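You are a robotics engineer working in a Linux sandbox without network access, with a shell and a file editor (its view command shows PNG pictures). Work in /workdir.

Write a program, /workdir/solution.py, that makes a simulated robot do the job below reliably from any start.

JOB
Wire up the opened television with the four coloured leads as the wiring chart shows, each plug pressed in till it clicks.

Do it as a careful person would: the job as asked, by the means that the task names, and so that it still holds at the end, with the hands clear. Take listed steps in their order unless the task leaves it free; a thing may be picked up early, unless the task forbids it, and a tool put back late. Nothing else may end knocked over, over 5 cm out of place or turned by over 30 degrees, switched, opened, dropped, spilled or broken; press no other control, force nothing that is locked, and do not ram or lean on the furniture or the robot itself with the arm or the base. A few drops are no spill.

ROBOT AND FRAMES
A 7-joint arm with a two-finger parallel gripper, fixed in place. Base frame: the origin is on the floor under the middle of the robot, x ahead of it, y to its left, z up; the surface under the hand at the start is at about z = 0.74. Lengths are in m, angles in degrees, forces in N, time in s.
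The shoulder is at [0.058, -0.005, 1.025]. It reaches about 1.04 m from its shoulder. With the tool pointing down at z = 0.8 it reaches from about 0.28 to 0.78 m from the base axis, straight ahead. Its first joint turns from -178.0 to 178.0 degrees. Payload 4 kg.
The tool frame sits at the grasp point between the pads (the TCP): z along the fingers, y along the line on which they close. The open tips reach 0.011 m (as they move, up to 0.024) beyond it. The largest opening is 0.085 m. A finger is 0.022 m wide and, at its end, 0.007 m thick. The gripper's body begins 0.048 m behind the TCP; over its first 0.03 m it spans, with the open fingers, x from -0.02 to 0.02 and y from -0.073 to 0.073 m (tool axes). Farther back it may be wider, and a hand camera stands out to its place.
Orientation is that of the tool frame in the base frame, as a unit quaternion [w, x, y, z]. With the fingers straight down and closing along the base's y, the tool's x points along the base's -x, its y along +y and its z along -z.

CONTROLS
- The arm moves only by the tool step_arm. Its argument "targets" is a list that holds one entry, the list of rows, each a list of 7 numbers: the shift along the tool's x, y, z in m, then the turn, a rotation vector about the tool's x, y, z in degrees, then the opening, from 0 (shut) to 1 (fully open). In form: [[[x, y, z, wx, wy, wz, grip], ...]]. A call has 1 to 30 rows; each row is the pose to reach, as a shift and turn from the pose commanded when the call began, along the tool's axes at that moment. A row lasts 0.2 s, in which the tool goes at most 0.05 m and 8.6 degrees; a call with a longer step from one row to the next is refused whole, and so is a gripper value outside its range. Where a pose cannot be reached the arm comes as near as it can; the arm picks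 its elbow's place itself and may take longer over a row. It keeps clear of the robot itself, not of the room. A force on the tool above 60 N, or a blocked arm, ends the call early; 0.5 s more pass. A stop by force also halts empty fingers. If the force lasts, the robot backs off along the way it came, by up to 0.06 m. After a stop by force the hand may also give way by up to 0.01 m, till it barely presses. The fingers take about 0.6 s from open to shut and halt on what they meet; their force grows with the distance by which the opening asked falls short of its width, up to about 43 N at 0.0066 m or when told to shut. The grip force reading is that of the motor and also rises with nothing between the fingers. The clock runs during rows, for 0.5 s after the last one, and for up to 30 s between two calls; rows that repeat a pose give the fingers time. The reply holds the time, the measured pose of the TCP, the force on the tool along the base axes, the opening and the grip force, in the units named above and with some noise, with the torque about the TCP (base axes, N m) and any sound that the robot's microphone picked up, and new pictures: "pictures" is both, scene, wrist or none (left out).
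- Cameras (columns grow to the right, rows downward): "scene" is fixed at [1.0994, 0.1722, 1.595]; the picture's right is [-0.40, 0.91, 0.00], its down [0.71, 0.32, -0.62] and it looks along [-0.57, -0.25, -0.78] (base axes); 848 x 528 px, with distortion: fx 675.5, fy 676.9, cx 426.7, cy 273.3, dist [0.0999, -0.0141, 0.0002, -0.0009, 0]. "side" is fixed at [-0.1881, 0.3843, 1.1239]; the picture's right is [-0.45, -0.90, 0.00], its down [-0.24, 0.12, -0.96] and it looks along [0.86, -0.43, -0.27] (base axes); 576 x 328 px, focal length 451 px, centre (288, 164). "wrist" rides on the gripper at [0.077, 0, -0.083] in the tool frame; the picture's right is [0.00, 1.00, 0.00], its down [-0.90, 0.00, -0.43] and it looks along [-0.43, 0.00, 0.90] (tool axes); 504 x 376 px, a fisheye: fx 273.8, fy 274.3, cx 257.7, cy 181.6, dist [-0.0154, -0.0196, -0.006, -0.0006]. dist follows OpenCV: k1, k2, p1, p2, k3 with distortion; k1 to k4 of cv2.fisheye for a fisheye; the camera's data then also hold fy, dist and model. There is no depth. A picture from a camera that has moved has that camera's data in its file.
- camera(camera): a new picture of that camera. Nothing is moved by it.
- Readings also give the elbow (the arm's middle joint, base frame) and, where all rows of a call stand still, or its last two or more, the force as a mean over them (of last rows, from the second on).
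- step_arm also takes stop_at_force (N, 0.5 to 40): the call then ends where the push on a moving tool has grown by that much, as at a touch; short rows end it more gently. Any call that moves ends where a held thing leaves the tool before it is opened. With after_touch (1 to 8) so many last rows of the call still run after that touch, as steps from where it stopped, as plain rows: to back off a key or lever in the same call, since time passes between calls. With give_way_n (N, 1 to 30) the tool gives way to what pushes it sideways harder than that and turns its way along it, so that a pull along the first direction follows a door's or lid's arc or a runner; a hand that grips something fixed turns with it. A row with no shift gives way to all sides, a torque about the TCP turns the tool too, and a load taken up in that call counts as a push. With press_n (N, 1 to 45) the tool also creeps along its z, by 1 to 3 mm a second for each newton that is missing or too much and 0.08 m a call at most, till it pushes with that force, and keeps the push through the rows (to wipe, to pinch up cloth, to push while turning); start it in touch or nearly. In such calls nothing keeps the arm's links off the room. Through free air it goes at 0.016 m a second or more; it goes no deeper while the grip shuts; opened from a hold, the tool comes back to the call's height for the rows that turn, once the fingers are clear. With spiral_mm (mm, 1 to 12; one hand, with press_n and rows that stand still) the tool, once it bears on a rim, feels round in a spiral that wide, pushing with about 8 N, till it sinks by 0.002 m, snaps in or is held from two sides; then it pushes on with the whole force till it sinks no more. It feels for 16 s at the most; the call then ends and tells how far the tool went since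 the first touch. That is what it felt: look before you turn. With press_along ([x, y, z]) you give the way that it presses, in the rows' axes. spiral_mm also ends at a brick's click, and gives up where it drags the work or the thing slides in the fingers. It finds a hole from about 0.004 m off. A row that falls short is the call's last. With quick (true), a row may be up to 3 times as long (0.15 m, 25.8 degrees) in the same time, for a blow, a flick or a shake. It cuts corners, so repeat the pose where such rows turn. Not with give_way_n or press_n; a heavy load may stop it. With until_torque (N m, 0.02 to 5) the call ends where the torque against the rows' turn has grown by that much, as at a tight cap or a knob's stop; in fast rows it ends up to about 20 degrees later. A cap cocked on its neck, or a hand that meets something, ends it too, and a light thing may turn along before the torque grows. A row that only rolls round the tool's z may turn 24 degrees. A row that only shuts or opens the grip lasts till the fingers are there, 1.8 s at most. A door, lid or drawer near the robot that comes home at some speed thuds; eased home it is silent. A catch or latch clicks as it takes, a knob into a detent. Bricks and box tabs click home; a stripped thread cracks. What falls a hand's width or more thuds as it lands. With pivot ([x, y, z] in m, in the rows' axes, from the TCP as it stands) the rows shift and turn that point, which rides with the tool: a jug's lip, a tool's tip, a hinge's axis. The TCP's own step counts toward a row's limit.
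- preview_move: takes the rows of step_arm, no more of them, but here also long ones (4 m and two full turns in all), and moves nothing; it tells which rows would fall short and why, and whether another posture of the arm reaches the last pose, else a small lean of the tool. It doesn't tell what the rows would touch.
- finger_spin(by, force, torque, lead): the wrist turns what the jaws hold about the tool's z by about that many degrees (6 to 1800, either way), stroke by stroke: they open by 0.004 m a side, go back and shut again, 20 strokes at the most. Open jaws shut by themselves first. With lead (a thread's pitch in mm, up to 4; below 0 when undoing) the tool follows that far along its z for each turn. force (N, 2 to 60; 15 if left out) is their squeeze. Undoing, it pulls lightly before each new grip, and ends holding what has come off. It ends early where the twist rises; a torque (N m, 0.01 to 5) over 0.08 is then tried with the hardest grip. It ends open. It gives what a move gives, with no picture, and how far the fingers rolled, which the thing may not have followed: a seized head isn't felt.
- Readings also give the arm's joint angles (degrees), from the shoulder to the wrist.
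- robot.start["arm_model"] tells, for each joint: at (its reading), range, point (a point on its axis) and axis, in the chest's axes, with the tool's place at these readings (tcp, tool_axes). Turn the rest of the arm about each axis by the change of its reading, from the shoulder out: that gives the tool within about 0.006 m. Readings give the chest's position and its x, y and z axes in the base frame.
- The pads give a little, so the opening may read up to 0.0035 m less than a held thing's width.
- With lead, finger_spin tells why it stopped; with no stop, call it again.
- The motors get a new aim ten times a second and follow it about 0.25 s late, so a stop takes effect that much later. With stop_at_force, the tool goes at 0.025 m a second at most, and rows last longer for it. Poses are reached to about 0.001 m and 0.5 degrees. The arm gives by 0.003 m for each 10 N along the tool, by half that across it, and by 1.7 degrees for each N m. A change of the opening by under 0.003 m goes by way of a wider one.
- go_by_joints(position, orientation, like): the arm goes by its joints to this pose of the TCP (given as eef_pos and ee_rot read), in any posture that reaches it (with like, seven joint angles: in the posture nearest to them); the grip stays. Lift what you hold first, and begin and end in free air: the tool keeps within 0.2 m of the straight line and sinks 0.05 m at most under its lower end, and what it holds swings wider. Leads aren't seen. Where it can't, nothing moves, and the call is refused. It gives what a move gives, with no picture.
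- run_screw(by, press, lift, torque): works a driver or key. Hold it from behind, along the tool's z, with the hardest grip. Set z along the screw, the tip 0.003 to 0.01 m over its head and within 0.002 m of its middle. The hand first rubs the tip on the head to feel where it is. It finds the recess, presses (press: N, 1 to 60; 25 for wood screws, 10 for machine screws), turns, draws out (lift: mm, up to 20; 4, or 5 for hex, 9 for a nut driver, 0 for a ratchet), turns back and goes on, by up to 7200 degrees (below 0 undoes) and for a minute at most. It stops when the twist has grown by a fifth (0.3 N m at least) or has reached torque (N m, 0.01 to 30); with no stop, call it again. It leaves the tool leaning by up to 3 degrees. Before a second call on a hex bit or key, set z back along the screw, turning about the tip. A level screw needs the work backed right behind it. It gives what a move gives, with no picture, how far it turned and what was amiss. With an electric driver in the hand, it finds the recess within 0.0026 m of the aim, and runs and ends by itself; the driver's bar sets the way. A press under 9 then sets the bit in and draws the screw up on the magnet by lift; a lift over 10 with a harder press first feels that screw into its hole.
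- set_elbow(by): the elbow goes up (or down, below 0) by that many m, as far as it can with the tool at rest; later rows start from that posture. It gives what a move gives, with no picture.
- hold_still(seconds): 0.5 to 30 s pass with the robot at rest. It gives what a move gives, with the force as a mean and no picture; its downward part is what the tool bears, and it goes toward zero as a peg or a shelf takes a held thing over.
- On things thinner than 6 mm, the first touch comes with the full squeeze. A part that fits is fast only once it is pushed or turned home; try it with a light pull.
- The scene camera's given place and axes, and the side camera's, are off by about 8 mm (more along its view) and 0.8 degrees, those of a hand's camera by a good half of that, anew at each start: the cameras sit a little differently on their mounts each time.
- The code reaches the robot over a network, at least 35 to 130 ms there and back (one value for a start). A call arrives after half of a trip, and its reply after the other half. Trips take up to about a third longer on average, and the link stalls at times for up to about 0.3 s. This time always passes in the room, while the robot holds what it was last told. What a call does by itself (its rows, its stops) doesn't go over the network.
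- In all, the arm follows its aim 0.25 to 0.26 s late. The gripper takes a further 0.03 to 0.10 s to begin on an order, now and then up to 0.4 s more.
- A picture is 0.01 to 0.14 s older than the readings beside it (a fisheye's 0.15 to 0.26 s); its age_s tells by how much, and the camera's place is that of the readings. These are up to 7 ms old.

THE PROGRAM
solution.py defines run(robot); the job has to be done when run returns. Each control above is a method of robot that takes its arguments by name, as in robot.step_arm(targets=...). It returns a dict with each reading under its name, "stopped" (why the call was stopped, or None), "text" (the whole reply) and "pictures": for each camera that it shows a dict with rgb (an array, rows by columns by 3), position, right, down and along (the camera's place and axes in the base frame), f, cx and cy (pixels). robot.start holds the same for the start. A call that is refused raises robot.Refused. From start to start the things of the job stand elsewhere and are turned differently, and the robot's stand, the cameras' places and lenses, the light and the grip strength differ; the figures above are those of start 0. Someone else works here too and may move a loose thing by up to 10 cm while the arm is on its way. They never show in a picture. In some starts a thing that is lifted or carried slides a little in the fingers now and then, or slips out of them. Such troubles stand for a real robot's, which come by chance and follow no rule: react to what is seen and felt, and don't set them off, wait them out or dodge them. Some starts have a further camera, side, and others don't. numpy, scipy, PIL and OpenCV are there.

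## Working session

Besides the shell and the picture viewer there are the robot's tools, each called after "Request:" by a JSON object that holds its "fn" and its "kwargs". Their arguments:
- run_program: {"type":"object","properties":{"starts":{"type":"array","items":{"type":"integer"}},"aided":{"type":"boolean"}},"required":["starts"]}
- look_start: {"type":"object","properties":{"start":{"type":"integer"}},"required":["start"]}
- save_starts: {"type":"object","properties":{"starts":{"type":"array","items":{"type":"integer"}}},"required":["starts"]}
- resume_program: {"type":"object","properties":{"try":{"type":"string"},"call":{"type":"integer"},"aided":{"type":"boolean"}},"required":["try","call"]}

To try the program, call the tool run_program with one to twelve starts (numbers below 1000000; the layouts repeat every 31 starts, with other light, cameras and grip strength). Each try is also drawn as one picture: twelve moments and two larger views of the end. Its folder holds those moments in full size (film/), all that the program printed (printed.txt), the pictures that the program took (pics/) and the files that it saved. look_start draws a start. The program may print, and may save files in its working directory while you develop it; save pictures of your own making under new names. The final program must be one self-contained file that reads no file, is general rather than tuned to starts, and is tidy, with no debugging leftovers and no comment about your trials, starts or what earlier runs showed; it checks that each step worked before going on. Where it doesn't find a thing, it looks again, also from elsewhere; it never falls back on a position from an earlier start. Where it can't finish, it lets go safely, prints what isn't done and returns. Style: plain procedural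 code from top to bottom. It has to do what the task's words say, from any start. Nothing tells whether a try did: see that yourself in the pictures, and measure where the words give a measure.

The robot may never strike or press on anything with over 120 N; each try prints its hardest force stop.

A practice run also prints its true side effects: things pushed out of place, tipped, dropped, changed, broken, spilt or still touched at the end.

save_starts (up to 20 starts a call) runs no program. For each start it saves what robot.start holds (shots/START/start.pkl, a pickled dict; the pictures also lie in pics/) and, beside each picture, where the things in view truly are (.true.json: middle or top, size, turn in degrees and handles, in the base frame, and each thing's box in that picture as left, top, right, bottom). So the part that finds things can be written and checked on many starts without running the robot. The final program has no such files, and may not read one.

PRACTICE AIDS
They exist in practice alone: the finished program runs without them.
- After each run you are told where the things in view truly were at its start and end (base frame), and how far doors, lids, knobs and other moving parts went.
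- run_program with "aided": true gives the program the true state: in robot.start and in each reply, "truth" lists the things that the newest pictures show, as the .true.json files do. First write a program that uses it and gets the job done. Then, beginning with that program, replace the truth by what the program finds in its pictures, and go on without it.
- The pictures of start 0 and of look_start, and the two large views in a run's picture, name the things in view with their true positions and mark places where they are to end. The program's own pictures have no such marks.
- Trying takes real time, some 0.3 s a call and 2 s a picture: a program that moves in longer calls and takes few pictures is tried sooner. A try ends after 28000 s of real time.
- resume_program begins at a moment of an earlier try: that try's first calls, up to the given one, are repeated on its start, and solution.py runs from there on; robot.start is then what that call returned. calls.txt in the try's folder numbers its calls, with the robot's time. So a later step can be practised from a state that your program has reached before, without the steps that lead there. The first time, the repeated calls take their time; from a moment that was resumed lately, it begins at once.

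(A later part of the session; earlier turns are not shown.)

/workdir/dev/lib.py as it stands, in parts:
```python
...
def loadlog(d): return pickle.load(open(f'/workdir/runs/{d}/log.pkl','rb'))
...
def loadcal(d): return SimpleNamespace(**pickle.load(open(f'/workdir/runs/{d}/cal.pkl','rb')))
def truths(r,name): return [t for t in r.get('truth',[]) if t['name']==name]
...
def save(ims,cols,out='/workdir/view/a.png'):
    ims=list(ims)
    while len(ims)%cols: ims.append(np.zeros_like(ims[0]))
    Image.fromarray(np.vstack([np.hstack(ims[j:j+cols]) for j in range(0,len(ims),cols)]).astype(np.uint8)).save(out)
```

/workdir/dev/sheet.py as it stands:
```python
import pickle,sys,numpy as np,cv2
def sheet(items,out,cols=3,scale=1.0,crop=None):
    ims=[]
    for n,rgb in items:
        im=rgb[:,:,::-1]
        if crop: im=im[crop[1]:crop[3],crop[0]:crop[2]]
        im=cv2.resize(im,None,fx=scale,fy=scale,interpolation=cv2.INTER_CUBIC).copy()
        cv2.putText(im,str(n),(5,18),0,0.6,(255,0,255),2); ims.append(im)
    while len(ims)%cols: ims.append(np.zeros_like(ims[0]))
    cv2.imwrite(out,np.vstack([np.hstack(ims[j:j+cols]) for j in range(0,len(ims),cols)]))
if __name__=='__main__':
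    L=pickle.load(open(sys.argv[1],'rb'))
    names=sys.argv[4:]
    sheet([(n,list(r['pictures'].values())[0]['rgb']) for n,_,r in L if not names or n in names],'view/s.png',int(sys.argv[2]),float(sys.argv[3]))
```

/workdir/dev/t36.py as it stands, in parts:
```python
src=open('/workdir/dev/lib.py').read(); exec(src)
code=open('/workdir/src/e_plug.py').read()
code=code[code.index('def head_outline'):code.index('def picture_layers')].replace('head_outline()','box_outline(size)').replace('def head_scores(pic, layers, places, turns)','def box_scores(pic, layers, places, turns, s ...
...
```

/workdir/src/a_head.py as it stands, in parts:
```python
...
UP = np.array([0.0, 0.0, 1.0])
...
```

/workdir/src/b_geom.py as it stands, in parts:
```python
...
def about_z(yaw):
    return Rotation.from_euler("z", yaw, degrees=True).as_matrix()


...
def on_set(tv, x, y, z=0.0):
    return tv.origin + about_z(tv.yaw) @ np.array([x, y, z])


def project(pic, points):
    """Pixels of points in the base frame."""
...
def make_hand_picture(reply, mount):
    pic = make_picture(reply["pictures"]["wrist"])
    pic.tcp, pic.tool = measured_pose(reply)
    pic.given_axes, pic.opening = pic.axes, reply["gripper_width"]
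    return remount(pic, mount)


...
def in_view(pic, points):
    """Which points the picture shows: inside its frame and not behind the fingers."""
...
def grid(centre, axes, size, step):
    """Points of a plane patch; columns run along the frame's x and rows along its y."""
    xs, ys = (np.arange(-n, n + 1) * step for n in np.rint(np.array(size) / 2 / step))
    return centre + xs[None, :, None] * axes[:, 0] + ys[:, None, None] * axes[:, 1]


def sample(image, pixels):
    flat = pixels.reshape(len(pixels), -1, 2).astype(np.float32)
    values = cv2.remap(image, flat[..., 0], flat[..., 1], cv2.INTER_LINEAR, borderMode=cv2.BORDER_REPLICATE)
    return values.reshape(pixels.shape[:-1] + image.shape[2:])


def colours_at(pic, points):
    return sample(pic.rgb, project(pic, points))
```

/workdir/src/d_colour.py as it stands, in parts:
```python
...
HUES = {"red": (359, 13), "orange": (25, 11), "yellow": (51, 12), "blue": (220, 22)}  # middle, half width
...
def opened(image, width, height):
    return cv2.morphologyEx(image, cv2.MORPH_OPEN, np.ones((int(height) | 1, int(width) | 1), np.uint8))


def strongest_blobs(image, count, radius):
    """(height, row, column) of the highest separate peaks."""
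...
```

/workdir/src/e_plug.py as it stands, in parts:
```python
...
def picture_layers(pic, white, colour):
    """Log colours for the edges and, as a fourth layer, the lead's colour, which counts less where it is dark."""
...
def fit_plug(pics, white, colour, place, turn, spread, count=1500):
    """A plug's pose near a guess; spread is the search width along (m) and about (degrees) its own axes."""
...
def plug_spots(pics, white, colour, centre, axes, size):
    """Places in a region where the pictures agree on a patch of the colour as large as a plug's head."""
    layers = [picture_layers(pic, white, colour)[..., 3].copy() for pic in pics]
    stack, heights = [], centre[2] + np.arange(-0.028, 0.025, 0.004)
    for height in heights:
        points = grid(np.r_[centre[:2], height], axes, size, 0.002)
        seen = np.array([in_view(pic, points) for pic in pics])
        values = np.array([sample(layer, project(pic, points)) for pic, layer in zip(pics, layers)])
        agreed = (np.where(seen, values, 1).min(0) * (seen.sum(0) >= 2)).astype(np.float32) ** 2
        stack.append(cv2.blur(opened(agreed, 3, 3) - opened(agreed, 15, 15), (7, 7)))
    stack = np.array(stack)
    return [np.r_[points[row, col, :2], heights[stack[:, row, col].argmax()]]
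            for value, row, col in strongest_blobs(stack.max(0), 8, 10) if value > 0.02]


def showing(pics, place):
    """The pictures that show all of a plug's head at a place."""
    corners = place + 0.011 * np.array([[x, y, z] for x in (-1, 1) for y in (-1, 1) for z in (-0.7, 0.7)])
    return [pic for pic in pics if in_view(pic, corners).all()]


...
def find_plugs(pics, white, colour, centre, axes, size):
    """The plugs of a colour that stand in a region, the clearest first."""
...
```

```bash
cd /workdir; grep -v '^$' runs/022_start122/printed.txt | cut -c1-420 | head -90; ls runs/022_start122 runs/022_start122/pics | head -40
```

```text
   match_set 0.81 [ 0.564 -0.114  0.781] 175.0
#8 t34 calibrate [8, 5, 8] misfit 0.18
#8 t34 study_bench [ 0.5598 -0.1441  0.7799] 174.4 mount [-10.6  -1.5   8.8]
#16 t64 search_plugs {'red': [((1.08), (0.49), (0.6), [-0.072, -0.187, -0.018]), ((1.06), (0.47), (0.64), [-0.02, -0.182, -0.018])], 'orange': [((0.79), (0.2), (0.47), [-0.197, -0.199, -0.02]), ((0.77), (0.29), (0.33), [-0.147, -0.171, 0.011])], 'yellow': [((1.15), (0.73), (0.71), [0.229, -0.157, -0.017]), ((1.1), (0.68), (0.69), [0.178, -0.162, -0.018])], 'blue': [((0.92), (0.34), (0.44), [0.053, -0.174, -0.018]), (
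#19 t74 fit_plug blue n2 s0.79 c0.26 l0.51 err [ 0.4  0.2 -1.5] yaw -0 tilt 4/0
#20 t77 fit_plug blue n3 s0.81 c0.26 l0.46 err [ 0.5  0.2 -0.8] yaw -1 tilt 3/0
#25 t83 pick_up blue VIDEO misses 0 -> (0.018, [0.0, -0.7, 20.1]) w 0.0179
#26 t87 fit_held_plug c0.18 shift [ 0.   0.2 -0.2] tilt [-3.  0.] | nominal err [ 0.3 -0.7 -1.2] yaw -1 tilt 0/1 | fit err [ 0.3 -0.6 -1.4] yaw -1 tilt 3/1
#26 t87 bring_to_socket [-0.5  0.4  0. ]
      #29 ['heard: snap', 'stopped in row 14: the force on the tool changed by as much '] F [1.1, -1.1, 0.7]
#32 t96 plug_in blue VIDEO True err [ 0.4  0.4 -1.1] yaw -2 tilt 0/2
#35 t104 fit_plug blue n2 s0.84 c0.31 l0.51 err [ 0.5  0.2 -0.9] yaw 3 tilt 12/8
#36 t107 fit_plug blue n3 s0.83 c0.29 l0.46 err [ 0.3 -0.  -1. ] yaw 2 tilt 9/8
#39 t111 pick_up blue PANEL misses 0 -> (0.018, [0.0, -1.1, 20.7]) w 0.0181
#40 t116 fit_held_plug c0.18 shift [ 0. -0.  0.] tilt [3. 0.] | nominal err [-0.   0.5 -0.6] yaw 0 tilt 0/3 | fit err [ 0.   0.7 -0.6] yaw 0 tilt 3/3
#40 t116 bring_to_socket [-0.8  0.1  0. ]
      #44 ['heard: snap'] F [-3.9, 3.3, 16.5]
#47 t126 plug_in blue PANEL True err [ 0.2 -0.1 -1.1] yaw 0 tilt 0/2
#50 t133 fit_plug red n2 s0.99 c0.44 l0.71 err [ 0.5  0.2 -0.4] yaw 0 tilt 5/0
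#51 t136 fit_plug red n3 s1.00 c0.43 l0.65 err [0.2 0.3 0.2] yaw -1 tilt 4/0
#56 t143 pick_up red 12V IN misses 0 -> (0.018, [0.0, 0.0, 21.0]) w 0.0177
#57 t146 fit_held_plug c0.27 shift [ 0.  -0.2  0.1] tilt [3. 0.] | nominal err [ 0.7  0.3 -0.1] yaw -0 tilt 0/3 | fit err [0.7 0.4 0. ] yaw -0 tilt 3/3
#57 t146 bring_to_socket [-0.2  0.5  0. ]
      #60 ['heard: snap', 'stopped in row 14: the force on the tool changed by as much '] F [1.0, 0.4, 1.2]
#63 t155 plug_in red 12V IN True err [ 0.6  0.7 -1.1] yaw -1 tilt 0/3
#66 t164 fit_plug red n2 s0.93 c0.44 l0.62 err [ 0.3  0.1 -0.1] yaw 3 tilt 13/6
#67 t166 fit_plug red n3 s0.96 c0.43 l0.55 err [-0.2  0.1 -0.5] yaw 3 tilt 8/6
#72 t172 pick_up red 12V OUT misses 0 -> (0.018, [0.0, 0.9, 20.4]) w 0.0182
#73 t176 fit_held_plug c0.29 shift [ 0.   0.1 -0.1] tilt [3. 0.] | nominal err [-0.3  0.3 -1. ] yaw 1 tilt 0/4 | fit err [-0.3  0.6 -1.1] yaw 1 tilt 3/4
#73 t176 bring_to_socket [-0.2 -0.3  0. ]
      #75 ['heard: snap'] F [-6.5, 1.9, 18.4]
#78 t184 plug_in red 12V OUT True err [ 0.1  0.4 -1.1] yaw 0 tilt 0/2
#81 t192 fit_plug yellow n2 s0.92 c0.43 l0.77 err [ 0.1  0.1 -0.3] yaw 1 tilt 1/0
#82 t194 fit_plug yellow n3 s0.95 c0.45 l0.75 err [ 0.3  0.  -0.1] yaw 1 tilt 1/0
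#86 t200 pick_up yellow AUDIO misses 0 -> (0.018, [0.0, 0.2, 21.0]) w 0.018
#87 t202 fit_held_plug c0.25 shift [ 0.1  0.1 -0.1] tilt [3. 0.] | nominal err [-0.5  0.3 -1. ] yaw -0 tilt 0/1 | fit err [-0.4  0.6 -1.1] yaw -0 tilt 3/1
#87 t202 bring_to_socket [0.1 0.6 0. ]
      #90 ['heard: snap', 'stopped in row 14: the force on the tool changed by as much '] F [-0.2, -0.4, -0.5]
#93 t212 plug_in yellow AUDIO True err [ 0.3  0.4 -1.1] yaw -1 tilt 0/1
#96 t220 fit_plug yellow n2 s1.06 c0.65 l0.77 err [ 0.1  0.2 -1.1] yaw -2 tilt 6/6
#97 t223 fit_plug yellow n3 s1.03 c0.61 l0.71 err [ 0.2  0.  -0.8] yaw -1 tilt 6/6
#102 t229 pick_up yellow SPEAKER misses 0 -> (0.018, [0.0, 0.1, 20.4]) w 0.018
#103 t233 fit_held_plug c0.24 shift [ 0.   0.5 -0.4] tilt [5. 0.] | nominal err [ 0.3  0.1 -0.7] yaw -0 tilt 0/3 | fit err [ 0.3  0.9 -1.1] yaw -0 tilt 4/3
#103 t233 bring_to_socket [-0.6  0.7  0. ]
      #107 ['stopped in row 9: the force on the tool changed by as much a'] F [-0.2, -0.3, 1.3]
      #109 ['heard: snap', 'stopped in row 3: it sank and bears again, or is held from t'] F [0.2, 1.5, 1.3]
      #116 ['stopped in row 13: the force on the tool changed by as much '] F [-0.5, 0.7, 1.0]
#117 t255 press_on_head True
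#117 t255 plug_in yellow SPEAKER True err [-0.7  0.2 -0.1] yaw 0 tilt 0/0
#120 t263 fit_plug orange n2 s0.65 c0.14 l0.12 err [-11.6  10.6  26.9] yaw -3 tilt 15/0
#120 t263 pick_up orange LED misses 0 -> None w 0.0287
#141 t316 search_plugs {'orange': [((0.79), (0.2), (0.48), [-0.195, -0.199, -0.017])]}
#143 t324 fit_plug orange n2 s0.82 c0.26 l0.67 err [-0.2  0.  -1.6] yaw 1 tilt 3/0
#144 t327 fit_plug orange n3 s0.84 c0.27 l0.64 err [ 0.1  0.1 -0.8] yaw 0 tilt 1/0
#149 t334 pick_up orange LED misses 0 -> (0.018, [0.0, -0.5, 20.8]) w 0.0182
#150 t337 fit_held_plug c0.22 shift [-0.   0.9 -0.6] tilt [0. 0.] | nominal err [ 0.3 -0.3 -1.6] yaw 1 tilt 0/1 | fit err [ 0.3  0.6 -2.3] yaw 1 tilt 0/1
#150 t337 bring_to_socket [-0.1 -0.3  0. ]
      #153 ['heard: snap'] F [-2.7, 2.0, 12.3]
#156 t346 plug_in orange LED True err [ 0.6 -0.2 -1.1] yaw 0 tilt 0/1
#165 t367 search_plugs {'orange': [((1.01), (0.5), (0.56), [-0.145, -0.142, -0.028])]}
#167 t374 fit_plug orange n2 s1.20 c0.67 l0.69 err [ 3.2 -0.1 -5.7] yaw 30 tilt 35/61
#168 t380 fit_plug orange n3 s1.13 c0.59 l0.68 err [ 4.1 -0.1 -4.4] yaw 30 tilt 34/61
#172 t385 pick_up orange LIGHT misses 0 -> (0.012, [1.5, -0.0, 25.3]) w 0.0122
#173 t390 fit_held_plug c0.22 shift [-2.3  0.  -1.5] tilt [0. 5.] | nominal err [ 3.3 -0.3 -2.7] yaw -170 tilt 0/120 | fit err [ 0.9 -0.3 -4.2] yaw -170 tilt 5/120
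#173 t390 bring_to_socket [-0.7 -0.2  0. ]
#181 t414 fit_held_plug c0.18 shift [0.4 0.1 0.3] tilt [-0. -4.] | nominal err [ 0.1  0.4 -4.7] yaw -179 tilt 0/110 | fit err [ 0.5  0.5 -4.4] yaw -179 tilt 4/110
#182 t416 fit_held_plug c0.12 shift [ 1.5 -0.   1.1] tilt [0. 6.] | nominal err [ 0.3 -0.3 -4.1] yaw -179 tilt 0/110 | fit err [ 1.6 -0.3 -2.8] yaw -179 tilt 6/110
#182 t416 bring_to_socket [-0.6 -0.8  0. ]
      #188 ['stopped in row 3: it sank and bears again, or is held from t'] F [-0.3, 0.6, 1.1]
#195 t449 press_on_head False
#195 t449 plug_in orange LIGHT False err [-24.4   3.7  11.9] yaw 72 tilt 0/90
#204 t471 search_plugs {'orange': [((1.01), (0.49), (0.56), [-0.157, 0.017, -0.008])]}
#206 t479 fit_plug orange n2 s0.90 c0.43 l0.63 err [ 3.8 -0.3 -5.3] yaw 91 tilt 11/90
#206 t479 overturned_by 100 err [ 3.8 -0.3 -5.3] yaw 91 tilt 11/90
#207 t485 fit_plug orange n3 s0.89 c0.46 l0.52 err [ 4.   0.2 -6.1] yaw 89 tilt 10/90
#211 t491 roll_back misses 1
#211 t491 pick_up orange LIGHT misses 1 -> None w 0.023
#220 t514 search_plugs {'orange': [((1.0), (0.47), (0.54), [-0.157, 0.017, -0.008])]}
#222 t523 fit_plug orange n2 s0.95 c0.49 l0.66 err [ 4.8  0.3 -6.4] yaw 87 tilt 15/90
#223 t526 fit_plug orange n3 s0.96 c0.52 l0.64 err [ 4.4  0.3 -6. ] yaw 87 tilt 12/90
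#227 t531 pick_up orange LIGHT misses 0 -> (0.012, [11.4, -0.0, 24.1]) w 0.012
#228 t534 fit_held_plug c0.58 shift [-0.4 -0.  -0.1] tilt [0. 3.] | nominal err [ 5.1  0.4 -5. ] yaw 169 tilt 0/96 | fit err [ 4.6  0.4 -4.8] yaw 169 tilt 3/96
#228 t534 bring_to_socket [-0.  -1.4  0. ]
#241 t561 press_on_head False
#241 t561 plug_in orange LIGHT False err [ 2.8 23.4 10.9] yaw 24 tilt 0/82
#250 t586 search_plugs {'orange': [((0.97), (0.5), (0.53), [-0.186, -0.002, -0.009])]}
#252 t597 fit_plug orange n2 s1.00 c0.51 l0.77 err [ 4.1  1.3 -6.1] yaw 58 tilt 16/82
#253 t600 fit_plug orange n3 s0.97 c0.54 l0.63 err [ 4.   1.2 -6.2] yaw 59 tilt 16/82
      #257 ['stopped in row 5: the force on the tool changed by as much a'] F [-1.1, 0.4, 0.9]
#259 t608 pick_up orange LIGHT misses 1 -> None w 0.0233
runs/022_start122:
cal.pkl
calls.txt
film
film.png
log.pkl
pics
printed.txt
solution.py

runs/022_start122/pics:
000_scene.json
000_scene.png
000_side.json
000_side.png
000_wrist.json
000_wrist.png
002_scene.json
002_scene.png
003_side.json
003_side.png
006_wrist.json
006_wrist.png
007_wrist.json
007_wrist.png
009_wrist.json
009_wrist.png
011_wrist.json
011_wrist.png
013_wrist.json
013_wrist.png
014_wrist.json
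014_wrist.png
016_wrist.json
016_wrist.png
017_wrist.json
017_wrist.png
018_wrist.json
018_wrist.png
020_wrist.json
```

```bash
cd /workdir; cat > dev/t42.py <<'EOF'
exec(open('/workdir/dev/lib.py').read())
d='022_start122'
L=loadlog(d); C=loadcal(d)
idx=[i for i,(n,a,r) in enumerate(L) if r.get('pictures') and 'wrist' in r['pictures'] and 'eef_pos' in r]
print(idx[:60])
ims=[]
for rng in ((9,17),(121,126)):
    ii=[i for i in idx if rng[0]<=i<rng[1]]
    pics=[make_hand_picture(L[i][2],C.mount) for i in ii]
    print(ii)
    for i in ii:
        for t in truths(L[i][2],'orange plug'): print(i,np.round(about_z(C.tv.yaw).T@(np.array(t['centre'])-C.tv.origin),4),t['tilt'])
    ims+= [p.rgb for p in pics[:4]]
save(ims,4)
EOF
python3 dev/t42.py
```

```text
[0, 5, 6, 7, 8, 9, 10, 11, 12, 13, 14, 15, 16, 17, 18, 19, 20, 26, 33, 34, 35, 36, 40, 48, 49, 50, 51, 57, 64, 65, 66, 67, 73, 79, 80, 81, 82, 87, 94, 95, 96, 97, 103, 118, 119, 120, 121, 122, 123, 124, 125, 126, 127, 128, 129, 130, 131, 132, 133, 134]
[9, 10, 11, 12, 13, 14, 15, 16]
9 [-0.1958 -0.1991 -0.0219] 0
9 [-0.144  -0.1941 -0.0219] 0
10 [-0.1958 -0.1991 -0.0219] 0
10 [-0.144  -0.1941 -0.0219] 0
11 [-0.1958 -0.1991 -0.0219] 0
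11 [-0.144  -0.1941 -0.0219] 0
12 [-0.1958 -0.1991 -0.0219] 0
12 [-0.144  -0.1941 -0.0219] 0
13 [-0.1958 -0.1991 -0.0219] 0
13 [-0.144  -0.1941 -0.0219] 0
14 [-0.1958 -0.1991 -0.0219] 0
14 [-0.144  -0.1941 -0.0219] 0
15 [-0.1958 -0.1991 -0.0219] 0
15 [-0.144  -0.1941 -0.0219] 0
16 [-0.1958 -0.1991 -0.0219] 0
16 [-0.144  -0.1941 -0.0219] 0
[121, 122, 123, 124, 125]
121 [-0.1958 -0.1991 -0.0219] 0
121 [-0.144  -0.1941 -0.0219] 0
122 [-0.1958 -0.1991 -0.0219] 0
122 [-0.144  -0.1941 -0.0219] 0
123 [-0.1958 -0.1991 -0.0219] 0
123 [-0.144  -0.1941 -0.0219] 0
124 [-0.1958 -0.1991 -0.0219] 0
124 [-0.144  -0.1941 -0.0219] 0
125 [-0.1958 -0.1991 -0.0219] 0
125 [-0.144  -0.1941 -0.0219] 0
```

View /workdir/view/a.png

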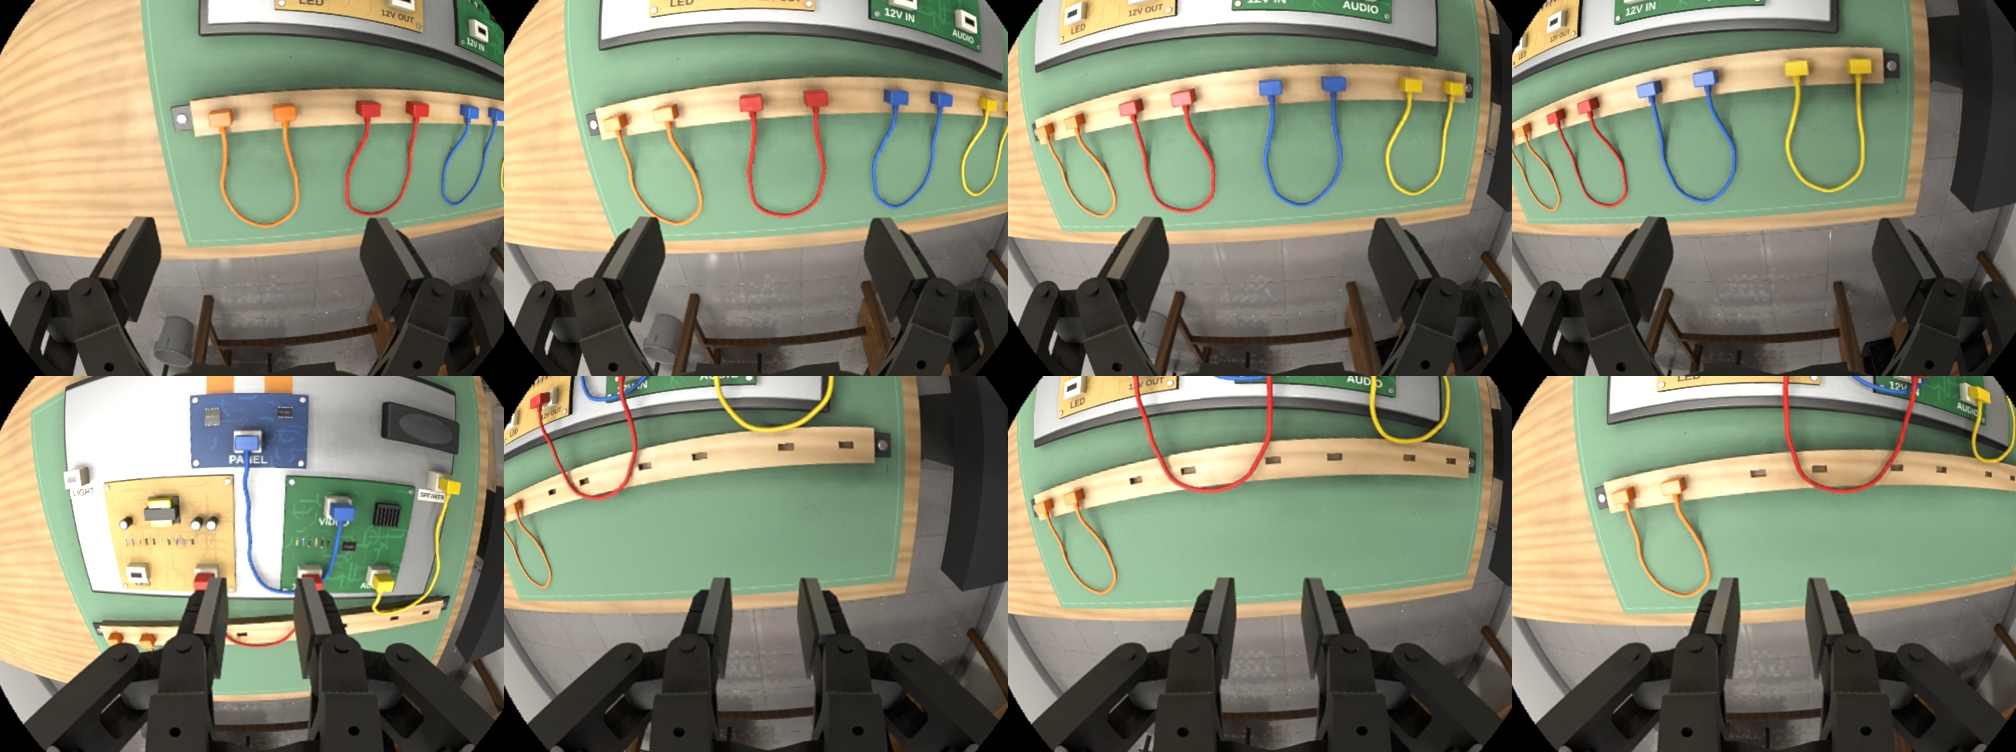

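```bash
cd /workdir; cat > dev/t43.py <<'EOF'
exec(open('/workdir/dev/lib.py').read())
d='022_start122'
L=loadlog(d); C=loadcal(d)
ims=[]
R=about_z(C.tv.yaw)
for ii in ((9,10,11,12),(122,123,124,125)):
    pics=[make_hand_picture(L[i][2],C.mount) for i in ii]
    centre=on_set(C.tv,0,-0.2)
    spots=plug_spots(pics,C.white,'orange',centre,R,(0.84,0.26))
    for s in spots:
        sh=showing(pics,s)
        f=fit_plug(sh,C.white,'orange',s,R,(0.004, 0.004, 0.008, 25, 25, 180), 4000) if len(sh)>=2 else None
        print(np.round(R.T@(s-C.tv.origin),3),len(sh), f and (round(f.score,2),round(f.colour,2),round(f.lead,2),np.round(R.T@(f.place-C.tv.origin),3)))
    for x,y in ((-0.1958,-0.1991),(-0.144,-0.1941)):
        s=on_set(C.tv,x,y,-0.017); sh=showing(pics,s)
        f=fit_plug(sh,C.white,'orange',s,R,(0.004, 0.004, 0.008, 25, 25, 180), 4000)
        print('  true',len(sh),round(f.score,2),round(f.colour,2),round(f.lead,2),np.round(R.T@(f.place-C.tv.origin),3))
    for p in pics:
        pts=grid(on_set(C.tv,-0.17,-0.2,-0.012),R,(0.14,0.09),0.0004)
        a=colours_at(p,pts)[::-1]; v=sample(picture_layers(p,C.white,'orange')[...,3].copy(),project(p,pts))[::-1]
        ims.append(np.vstack([a,np.dstack([np.clip(v*400,0,255)]*3)]))
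save(ims,4)
EOF
python3 dev/t43.py
```

```text
[-0.296 -0.296  0.008] 0 None
[-0.316 -0.306 -0.004] 0 None
[-0.276 -0.286  0.016] 0 None
[-0.344 -0.32  -0.016] 0 None
[-0.258 -0.276  0.024] 0 None
[-0.194 -0.2   -0.028] 3 (np.float64(0.79), np.float64(0.2), np.float64(0.47), array([-0.197, -0.199, -0.02 ]))
[-0.238 -0.27   0.024] 1 None
[-0.42  -0.304  0.004] 0 None
  true 3 0.79 0.2 0.47 [-0.198 -0.199 -0.021]
  true 4 0.81 0.22 0.48 [-0.145 -0.195 -0.02 ]
[-0.298 -0.314  0.016] 0 None
[-0.42  -0.33   0.016] 0 None
[-0.28  -0.304  0.024] 0 None
[-0.314 -0.33   0.012] 0 None
[-0.398 -0.31   0.02 ] 0 None
[-0.194 -0.2   -0.024] 3 (np.float64(0.79), np.float64(0.2), np.float64(0.48), array([-0.195, -0.199, -0.017]))
[-0.384 -0.294  0.024] 1 None
[-0.27  -0.286  0.024] 1 None
  true 3 0.79 0.2 0.47 [-0.195 -0.199 -0.017]
  true 4 0.81 0.23 0.48 [-0.144 -0.194 -0.018]
```

View /workdir/view/a.png

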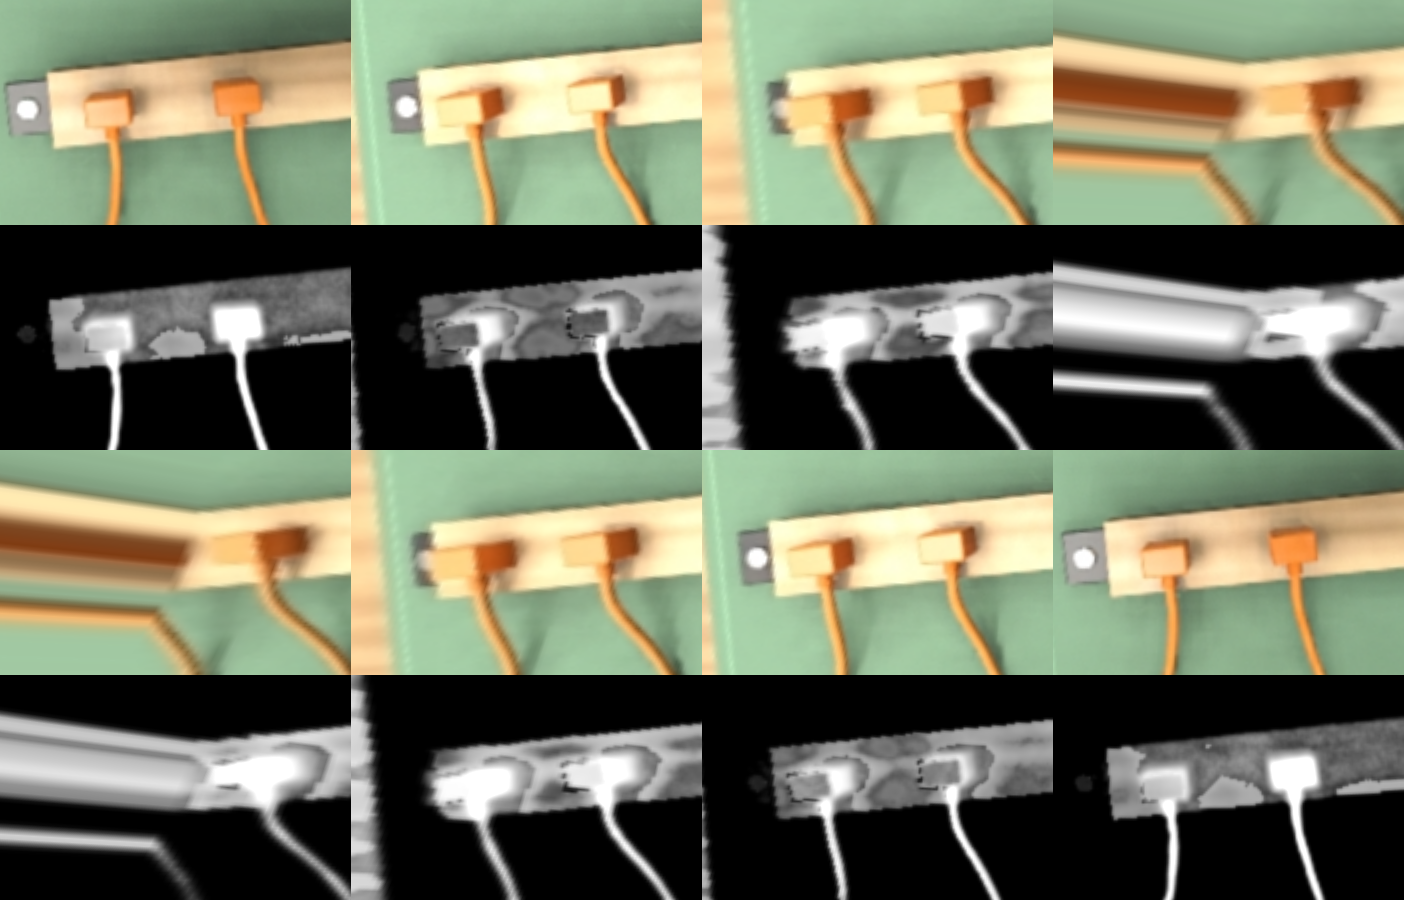

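```bash
cd /workdir; cat > dev/mkrail.py <<'EOF'
exec(open('/workdir/dev/lib.py').read())
import os
out=[]; seen=set()
for p in sorted(glob.glob('/workdir/runs/*/cal.pkl'),reverse=True):
    d=os.path.basename(os.path.dirname(p)); s=d.split('start')[1]
    if s in seen: continue
    try: C=loadcal(d); L=loadlog(d)
    except Exception as e: print(d,e); continue
    m=[m for m in getattr(C,'marks',[]) if m[2]=='search_plugs']
    if not m: continue
    ii=[i for i in range(m[0][0],m[0][1]) if L[i][2].get('pictures') and 'wrist' in L[i][2]['pictures']][:4]
    T={}
    for c in HUES:
        for i in ii:
            for t in truths(L[i][2],c+' plug'):
                if not any(np.linalg.norm(np.array(t['centre'])-q)<0.005 for q in T.get(c,[])): T.setdefault(c,[]).append(np.array(t['centre']))
    if sum(map(len,T.values()))!=8: print(d,'truth',{c:len(v) for c,v in T.items()}); continue
    seen.add(s)
    pics=[make_hand_picture(L[i][2],C.mount) for i in ii]
    for q in pics: q.rgb=q.rgb.astype(np.uint8)
    out.append((d,pics,C.tv,C.white,T))
    print(d,[round(float(np.linalg.norm(v[0]-v[1])),4) for v in T.values()])
pickle.dump(out,open('/workdir/dev/rail.pkl','wb'))
EOF
time python3 dev/mkrail.py; df -h /workdir | tail -1
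```

```text
022_start150 [0.052, 0.052, 0.052, 0.052]
022_start143 [0.052, 0.052, 0.052, 0.052]
022_start136 [0.053, 0.053, 0.053, 0.053]
022_start129 [0.053, 0.053, 0.053, 0.053]
022_start122 [0.052, 0.052, 0.052, 0.052]
022_start115 [0.053, 0.053, 0.053, 0.053]
022_start108 [0.053, 0.053, 0.053, 0.053]
022_start101 [0.0523, 0.0523, 0.0516, 0.0516]
021_start16 [0.053, 0.053, 0.053, 0.053]
021_start14 [0.0523, 0.0523, 0.0516, 0.0516]
019_start9 [0.052, 0.052, 0.052, 0.052]
019_start5 [0.053, 0.053, 0.053, 0.053]
019_start28 [0.052, 0.052, 0.052, 0.052]
018_start21 [0.053, 0.053, 0.053, 0.053]
017_start24 [0.052, 0.052, 0.052, 0.052]
015_start12 [0.053, 0.053, 0.053, 0.053]
014_start8 [0.0523, 0.0523, 0.0516, 0.0516]
014_start26 [0.053, 0.053, 0.053, 0.053]
014_start2 [0.053, 0.053, 0.053, 0.053]
013_start30 [0.0523, 0.0523, 0.0516, 0.0516]
013_start3 [0.052, 0.052, 0.052, 0.052]
013_start15 [0.053, 0.053, 0.053, 0.053]
012_start29 [0.052, 0.052, 0.052, 0.052]
012_start0 [0.053, 0.053, 0.053, 0.053]
011_start22 [0.052, 0.052, 0.052, 0.052]
010_start20 [0.053, 0.053, 0.053, 0.053]
010_start18 [0.052, 0.052, 0.052, 0.052]
010_start17 [0.0509, 0.0523, 0.0523, 0.0523]
010_start13 [0.052, 0.052, 0.052, 0.052]
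009_start6 [0.0516, 0.0523, 0.0523, 0.0523]
009_start11 [0.0523, 0.0516, 0.0523, 0.0516]
009_start10 [0.0523, 0.0523, 0.0516, 0.0516]
008_start19 [0.053, 0.053, 0.053, 0.053]
/dev/vda        252G  7.7G   74G  10% /
real	0m5.565s
user	0m2.500s
sys	0m1.964s
```

```bash
cd /workdir; cat > dev/t44.py <<'EOF'
exec(open('/workdir/dev/lib.py').read())
D=pickle.load(open('/workdir/dev/rail.pkl','rb'))
def spots_variant(pics, white, colour, centre, axes, size):
    layers = [picture_layers(pic, white, colour)[..., 3].copy() for pic in pics]
    S={k:[] for k in ('min','minfill','meanfill','geo')}; heights = centre[2] + np.arange(-0.028, 0.025, 0.004)
    for height in heights:
        points = grid(np.r_[centre[:2], height], axes, size, 0.002)
        seen = np.array([in_view(pic, points) for pic in pics])
        values = np.array([sample(layer, project(pic, points)) for pic, layer in zip(pics, layers)])
        ok=(seen.sum(0) >= 2)
        inner=cv2.erode(ok.astype(np.uint8),np.ones((11,11),np.uint8))
        mn=np.where(seen, values, 1).min(0)
        mean=np.where(seen, values, 0).sum(0)/np.maximum(seen.sum(0),1)
        def top(a): 
            a=a.astype(np.float32); return cv2.blur(opened(a, 3, 3) - opened(a, 15, 15), (7, 7))
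        S['min'].append(top((mn*ok)**2))
        S['minfill'].append(top(np.where(ok,mn,1)**2)*inner)
        S['geo'].append(top(np.where(ok,mn*mean,1))*inner)
        S['meanfill'].append(top(np.where(ok,np.minimum(mean,2*mn),1)**2)*inner)
    out={}
    for k,stack in S.items():
        stack=np.array(stack)
        out[k]=[(value,np.r_[points[row, col, :2], heights[stack[:, row, col].argmax()]]) for value, row, col in strongest_blobs(stack.max(0), 20, 10)]
    return out
for d,pics,tv,white,T in D:
    for q in pics: q.rgb=q.rgb.astype(np.float32)
    for c in ('orange','yellow'):
        o=spots_variant(pics,white,c,on_set(tv,0,-0.2),about_z(tv.yaw),(0.84,0.26))
        line=f'{d:13s} {c:6s}'
        worst=0
        for k,sp in o.items():
            r=[]
            for t in T[c]:
                j=[i for i,(v,p) in enumerate(sp) if np.linalg.norm((p-t)[:2])<0.007]
                r.append((j[0],sp[j[0]][0],np.linalg.norm((sp[j[0]][1]-t)[:2])*1000,(sp[j[0]][1]-t)[2]*1000-5) if j else (99,0,0,0))
            worst=max(worst,max(x[0] for x in r))
            line+=' | %s %d %.3f e%.0f z%.0f n%d'%(k[:5],max(x[0] for x in r),min(x[1] for x in r),max(x[2] for x in r),max(abs(x[3]) for x in r),sum(v>0.02 for v,p in sp))
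        if worst>1 or c=='orange': print(line,flush=True)
EOF
time python3 dev/t44.py
```

```text
022_start150  orange | min 1 0.334 e1 z5 n20 | minfi 1 0.334 e1 z5 n20 | meanf 1 0.476 e1 z5 n20 | geo 1 0.402 e1 z5 n20
022_start143  orange | min 1 0.259 e2 z2 n20 | minfi 1 0.259 e2 z2 n20 | meanf 1 0.418 e4 z6 n20 | geo 1 0.329 e2 z2 n20
022_start136  orange | min 1 0.330 e2 z5 n20 | minfi 1 0.330 e2 z5 n20 | meanf 1 0.495 e2 z5 n20 | geo 1 0.401 e2 z5 n20
022_start129  orange | min 1 0.359 e1 z6 n20 | minfi 1 0.359 e1 z6 n20 | meanf 1 0.489 e1 z6 n20 | geo 1 0.418 e1 z6 n20
022_start122  orange | min 15 0.123 e4 z11 n20 | minfi 1 0.123 e4 z11 n20 | meanf 1 0.253 e4 z7 n20 | geo 1 0.171 e4 z11 n20
022_start115  orange | min 1 0.309 e2 z2 n20 | minfi 1 0.309 e2 z2 n20 | meanf 1 0.412 e2 z10 n20 | geo 1 0.355 e2 z6 n20
022_start108  orange | min 1 0.247 e1 z6 n20 | minfi 1 0.247 e1 z6 n20 | meanf 1 0.463 e1 z6 n20 | geo 1 0.334 e1 z6 n20
022_start101  orange | min 1 0.299 e3 z4 n20 | minfi 1 0.299 e3 z4 n20 | meanf 1 0.442 e2 z4 n20 | geo 1 0.362 e3 z4 n20
021_start16   orange | min 1 0.308 e1 z2 n20 | minfi 1 0.308 e1 z2 n20 | meanf 1 0.447 e1 z6 n20 | geo 1 0.365 e1 z2 n20
021_start14   orange | min 1 0.300 e1 z1 n20 | minfi 1 0.300 e1 z1 n20 | meanf 1 0.435 e2 z5 n20 | geo 1 0.361 e1 z1 n20
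019_start9    orange | min 1 0.353 e2 z6 n20 | minfi 1 0.353 e2 z6 n20 | meanf 1 0.506 e5 z6 n20 | geo 1 0.423 e2 z6 n20
019_start5    orange | min 1 0.195 e2 z2 n20 | minfi 1 0.195 e2 z2 n20 | meanf 1 0.323 e2 z2 n20 | geo 1 0.264 e2 z2 n20
019_start28   orange | min 1 0.216 e1 z2 n20 | minfi 1 0.216 e1 z2 n20 | meanf 1 0.340 e1 z6 n20 | geo 1 0.282 e1 z2 n20
018_start21   orange | min 1 0.291 e2 z6 n20 | minfi 1 0.291 e2 z6 n20 | meanf 1 0.452 e1 z6 n20 | geo 1 0.363 e2 z6 n20
017_start24   orange | min 1 0.362 e2 z6 n20 | minfi 1 0.362 e2 z6 n20 | meanf 1 0.491 e1 z6 n20 | geo 1 0.418 e1 z6 n20
015_start12   orange | min 1 0.244 e2 z3 n20 | minfi 1 0.244 e2 z3 n20 | meanf 1 0.453 e2 z5 n20 | geo 1 0.334 e2 z1 n20
014_start8    orange | min 1 0.329 e3 z1 n20 | minfi 1 0.329 e3 z1 n20 | meanf 1 0.463 e3 z5 n20 | geo 1 0.387 e3 z5 n20
014_start26   orange | min 1 0.207 e2 z1 n20 | minfi 1 0.207 e2 z1 n20 | meanf 1 0.328 e2 z5 n20 | geo 1 0.261 e2 z1 n20
014_start2    orange | min 1 0.187 e2 z6 n20 | minfi 1 0.187 e2 z6 n20 | meanf 1 0.319 e4 z10 n20 | geo 1 0.246 e4 z2 n20
013_start30   orange | min 1 0.334 e3 z6 n20 | minfi 1 0.334 e3 z6 n20 | meanf 1 0.461 e3 z6 n20 | geo 1 0.390 e3 z6 n20
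013_start3    orange | min 1 0.338 e1 z2 n20 | minfi 1 0.338 e1 z2 n20 | meanf 1 0.486 e1 z6 n20 | geo 1 0.412 e1 z6 n20
013_start15   orange | min 1 0.222 e2 z2 n20 | minfi 1 0.222 e2 z2 n20 | meanf 1 0.358 e2 z2 n20 | geo 1 0.282 e2 z2 n20
012_start29   orange | min 1 0.262 e2 z3 n20 | minfi 1 0.262 e2 z3 n20 | meanf 1 0.437 e1 z5 n20 | geo 1 0.349 e1 z5 n20
012_start0    orange | min 1 0.352 e2 z2 n20 | minfi 1 0.352 e2 z2 n20 | meanf 1 0.485 e2 z6 n20 | geo 1 0.411 e1 z6 n20
011_start22   orange | min 1 0.332 e3 z5 n20 | minfi 1 0.332 e3 z5 n20 | meanf 1 0.493 e2 z5 n20 | geo 1 0.408 e3 z5 n20
010_start20   orange | min 1 0.402 e1 z7 n20 | minfi 1 0.402 e1 z7 n20 | meanf 1 0.514 e1 z7 n20 | geo 1 0.453 e1 z7 n20
010_start18   orange | min 1 0.359 e3 z6 n20 | minfi 1 0.359 e3 z6 n20 | meanf 1 0.488 e3 z6 n20 | geo 1 0.425 e1 z6 n20
010_start17   orange | min 1 0.323 e2 z2 n20 | minfi 1 0.323 e2 z2 n20 | meanf 1 0.443 e2 z6 n20 | geo 1 0.379 e2 z2 n20
010_start13   orange | min 1 0.354 e3 z6 n20 | minfi 1 0.354 e3 z6 n20 | meanf 1 0.523 e3 z6 n20 | geo 1 0.427 e3 z6 n20
009_start6    orange | min 1 0.252 e2 z3 n20 | minfi 1 0.252 e2 z3 n20 | meanf 1 0.436 e4 z5 n20 | geo 1 0.328 e2 z1 n20
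009_start11   orange | min 1 0.307 e2 z1 n20 | minfi 1 0.307 e2 z1 n20 | meanf 1 0.488 e2 z5 n20 | geo 1 0.398 e2 z5 n20
009_start10   orange | min 1 0.352 e2 z6 n20 | minfi 1 0.352 e2 z6 n20 | meanf 1 0.471 e1 z6 n20 | geo 1 0.404 e1 z6 n20
008_start19   orange | min 1 0.325 e1 z1 n20 | minfi 1 0.325 e1 z1 n20 | meanf 1 0.446 e3 z5 n20 | geo 1 0.378 e1 z5 n20
real	1m22.328s
user	1m20.084s
sys	0m2.590s
```

```bash
cd /workdir; cp -r src src_bak_2; python3 - <<'EOF'
p='/workdir/src/e_plug.py'
s=open(p).read()
old="""        agreed = (np.where(seen, values, 1).min(0) * (seen.sum(0) >= 2)).astype(np.float32) ** 2
        stack.append(cv2.blur(opened(agreed, 3, 3) - opened(agreed, 15, 15), (7, 7)))
"""
new="""        twice = seen.sum(0) >= 2
        agreed = np.where(seen & twice, values, 1).min(0).astype(np.float32) ** 2
        patches = cv2.blur(opened(agreed, 3, 3) - opened(agreed, 15, 15), (7, 7))
        stack.append(patches * cv2.erode(twice.astype(np.uint8), np.ones((11, 11), np.uint8)))
"""
assert old in s
open(p,'w').write(s.replace(old,new))
EOF
cat > dev/t45.py <<'EOF'
exec(open('/workdir/dev/lib.py').read())
D=pickle.load(open('/workdir/dev/rail.pkl','rb'))
k=int(sys.argv[1])
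for d,pics,tv,white,T in D[k::2]:
    for q in pics: q.rgb=q.rgb.astype(np.float32)
    line=f'{d:13s}'
    for c in HUES:
        t0=time.time()
        F=find_plugs(pics,white,c,on_set(tv,0,-0.2),about_z(tv.yaw),(0.84,0.26))
        tr=[f for f in F if any(np.linalg.norm(f.place-t-0.005*UP)<0.006 for t in T[c])]
        gh=[f for f in F if all(f is not g for g in tr)]
        line+=' | %s %d %.2f c%.2f l%.2f g%.2f %.0fs'%(c[0],len(tr),min([f.score for f in tr]+[9]),min([f.colour for f in tr]+[9]),min([f.lead for f in tr]+[9]),max([f.score for f in gh]+[0]),time.time()-t0)
    print(line,flush=True)
EOF
export OMP_NUM_THREADS=1; (python3 dev/t45.py 0 > /tmp/o0 & python3 dev/t45.py 1 > /tmp/o1; wait); cat /tmp/o0 /tmp/o1
```

```text
022_start150  | r 2 1.06 c0.46 l0.56 g0.00 5s | o 2 0.96 c0.34 l0.54 g0.00 12s | y 2 1.11 c0.65 l0.68 g0.00 8s | b 2 1.00 c0.41 l0.60 g0.00 5s
022_start136  | r 2 0.99 c0.44 l0.57 g0.00 5s | o 2 0.88 c0.34 l0.61 g0.00 10s | y 2 1.05 c0.64 l0.66 g0.00 11s | b 2 0.93 c0.40 l0.49 g0.00 5s
022_start122  | r 2 1.06 c0.47 l0.60 g0.00 5s | o 1 0.79 c0.20 l0.47 g0.00 11s | y 2 1.10 c0.68 l0.69 g0.50 8s | b 2 0.90 c0.33 l0.44 g0.00 4s
022_start108  | r 2 1.10 c0.53 l0.59 g0.00 4s | o 2 0.88 c0.32 l0.54 g0.00 7s | y 2 1.11 c0.71 l0.71 g0.49 7s | b 2 0.92 c0.37 l0.49 g0.00 4s
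021_start16   | r 2 0.90 c0.44 l0.56 g0.00 4s | o 2 0.82 c0.32 l0.57 g0.00 13s | y 2 0.98 c0.61 l0.55 g0.00 9s | b 2 0.89 c0.39 l0.49 g0.00 3s
019_start9    | r 2 1.05 c0.47 l0.57 g0.00 3s | o 2 0.99 c0.35 l0.59 g0.00 9s | y 2 1.07 c0.61 l0.70 g0.00 9s | b 2 0.99 c0.41 l0.54 g0.00 5s
019_start28   | r 2 1.05 c0.47 l0.55 g0.00 5s | o 2 0.90 c0.32 l0.54 g0.00 10s | y 2 1.02 c0.59 l0.61 g0.00 9s | b 2 1.00 c0.43 l0.57 g0.00 4s
017_start24   | r 2 0.97 c0.46 l0.49 g0.00 4s | o 2 0.88 c0.35 l0.52 g0.51 9s | y 2 1.00 c0.61 l0.65 g0.00 12s | b 2 0.93 c0.42 l0.56 g0.00 4s
014_start8    | r 2 1.01 c0.49 l0.62 g0.00 5s | o 2 0.88 c0.29 l0.58 g0.00 10s | y 2 1.07 c0.69 l0.73 g0.49 11s | b 2 0.93 c0.41 l0.54 g0.00 5s
014_start2    | r 2 1.12 c0.49 l0.56 g0.00 4s | o 2 0.82 c0.19 l0.44 g0.00 9s | y 2 1.07 c0.62 l0.73 g0.00 7s | b 2 0.92 c0.32 l0.47 g0.00 5s
013_start3    | r 2 1.04 c0.49 l0.59 g0.00 5s | o 2 0.93 c0.37 l0.58 g0.00 11s | y 2 1.07 c0.67 l0.63 g0.00 8s | b 2 0.96 c0.42 l0.47 g0.00 4s
012_start29   | r 2 0.99 c0.47 l0.58 g0.00 5s | o 2 0.84 c0.29 l0.56 g0.52 11s | y 2 1.05 c0.67 l0.65 g0.47 9s | b 2 0.87 c0.36 l0.42 g0.00 5s
011_start22   | r 2 0.99 c0.47 l0.53 g0.00 5s | o 2 0.92 c0.32 l0.55 g0.52 10s | y 2 1.02 c0.61 l0.66 g0.00 10s | b 2 0.90 c0.35 l0.47 g0.00 4s
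010_start18   | r 2 1.06 c0.49 l0.58 g0.00 4s | o 2 0.93 c0.35 l0.56 g0.00 11s | y 2 1.08 c0.68 l0.68 g0.00 10s | b 2 0.99 c0.44 l0.58 g0.00 4s
010_start13   | r 2 1.10 c0.47 l0.60 g0.00 5s | o 2 0.96 c0.35 l0.60 g0.00 11s | y 2 1.13 c0.69 l0.70 g0.00 10s | b 2 1.00 c0.39 l0.55 g0.00 5s
009_start11   | r 2 1.04 c0.50 l0.61 g0.00 4s | o 2 0.93 c0.33 l0.61 g0.00 8s | y 2 1.02 c0.62 l0.68 g0.49 5s | b 2 0.91 c0.37 l0.52 g0.00 4s
008_start19   | r 2 1.03 c0.51 l0.61 g0.00 5s | o 2 0.86 c0.23 l0.56 g0.00 8s | y 2 1.05 c0.61 l0.71 g0.00 4s | b 2 0.86 c0.34 l0.48 g0.00 4s
022_start143  | r 2 0.88 c0.42 l0.45 g0.00 5s | o 2 0.80 c0.28 l0.57 g0.00 9s | y 2 0.92 c0.55 l0.59 g0.00 12s | b 2 0.81 c0.35 l0.47 g0.00 5s
022_start129  | r 2 1.03 c0.46 l0.61 g0.00 5s | o 2 0.94 c0.36 l0.60 g0.00 12s | y 2 1.04 c0.64 l0.68 g0.00 11s | b 2 0.94 c0.38 l0.52 g0.00 5s
022_start115  | r 2 0.97 c0.48 l0.49 g0.00 5s | o 2 0.83 c0.29 l0.48 g0.00 7s | y 2 1.00 c0.60 l0.68 g0.46 10s | b 2 0.88 c0.37 l0.49 g0.00 4s
022_start101  | r 2 1.00 c0.44 l0.60 g0.00 5s | o 2 0.91 c0.32 l0.58 g0.00 11s | y 2 1.03 c0.62 l0.62 g0.00 11s | b 2 0.99 c0.41 l0.57 g0.00 5s
021_start14   | r 2 0.97 c0.43 l0.54 g0.00 5s | o 2 0.91 c0.37 l0.54 g0.00 10s | y 2 1.07 c0.64 l0.68 g0.00 9s | b 2 0.88 c0.34 l0.51 g0.00 4s
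019_start5    | r 2 1.08 c0.46 l0.60 g0.00 4s | o 2 0.93 c0.32 l0.54 g0.00 6s | y 2 1.08 c0.65 l0.67 g0.00 8s | b 2 1.03 c0.45 l0.57 g0.00 4s
018_start21   | r 2 1.06 c0.47 l0.58 g0.00 4s | o 2 0.94 c0.35 l0.59 g0.00 12s | y 2 1.09 c0.66 l0.69 g0.48 9s | b 2 0.98 c0.40 l0.52 g0.00 4s
015_start12   | r 2 0.97 c0.46 l0.60 g0.00 4s | o 2 0.84 c0.32 l0.54 g0.00 10s | y 2 1.07 c0.67 l0.60 g0.50 9s | b 2 0.90 c0.35 l0.45 g0.00 4s
014_start26   | r 2 0.99 c0.45 l0.51 g0.00 4s | o 2 0.82 c0.26 l0.53 g0.00 9s | y 2 1.01 c0.58 l0.66 g0.00 10s | b 2 0.91 c0.35 l0.54 g0.00 4s
013_start30   | r 2 0.94 c0.46 l0.51 g0.00 4s | o 2 0.87 c0.33 l0.54 g0.00 9s | y 2 0.98 c0.60 l0.61 g0.00 9s | b 2 0.89 c0.38 l0.53 g0.00 5s
013_start15   | r 2 1.11 c0.49 l0.58 g0.00 4s | o 2 0.91 c0.27 l0.52 g0.00 9s | y 2 1.13 c0.69 l0.68 g0.00 10s | b 2 0.96 c0.37 l0.46 g0.00 5s
012_start0    | r 2 1.01 c0.45 l0.56 g0.00 5s | o 2 0.89 c0.36 l0.57 g0.00 8s | y 2 1.03 c0.62 l0.64 g0.00 10s | b 2 0.89 c0.33 l0.50 g0.00 4s
010_start20   | r 2 1.05 c0.47 l0.57 g0.00 4s | o 2 0.94 c0.37 l0.56 g0.00 9s | y 2 1.08 c0.68 l0.64 g0.00 11s | b 2 0.97 c0.41 l0.54 g0.00 5s
010_start17   | r 2 1.01 c0.48 l0.61 g0.00 4s | o 2 0.93 c0.32 l0.59 g0.00 9s | y 2 1.09 c0.62 l0.70 g0.00 4s | b 2 0.95 c0.41 l0.55 g0.00 5s
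009_start6    | r 2 0.89 c0.39 l0.51 g0.00 5s | o 2 0.83 c0.29 l0.53 g0.00 11s | y 2 0.92 c0.53 l0.62 g0.00 11s | b 2 0.82 c0.32 l0.50 g0.00 5s
009_start10   | r 2 1.14 c0.50 l0.60 g0.00 5s | o 2 0.98 c0.30 l0.59 g0.00 11s | y 2 1.12 c0.70 l0.68 g0.00 7s | b 2 1.01 c0.38 l0.56 g0.00 4s
```

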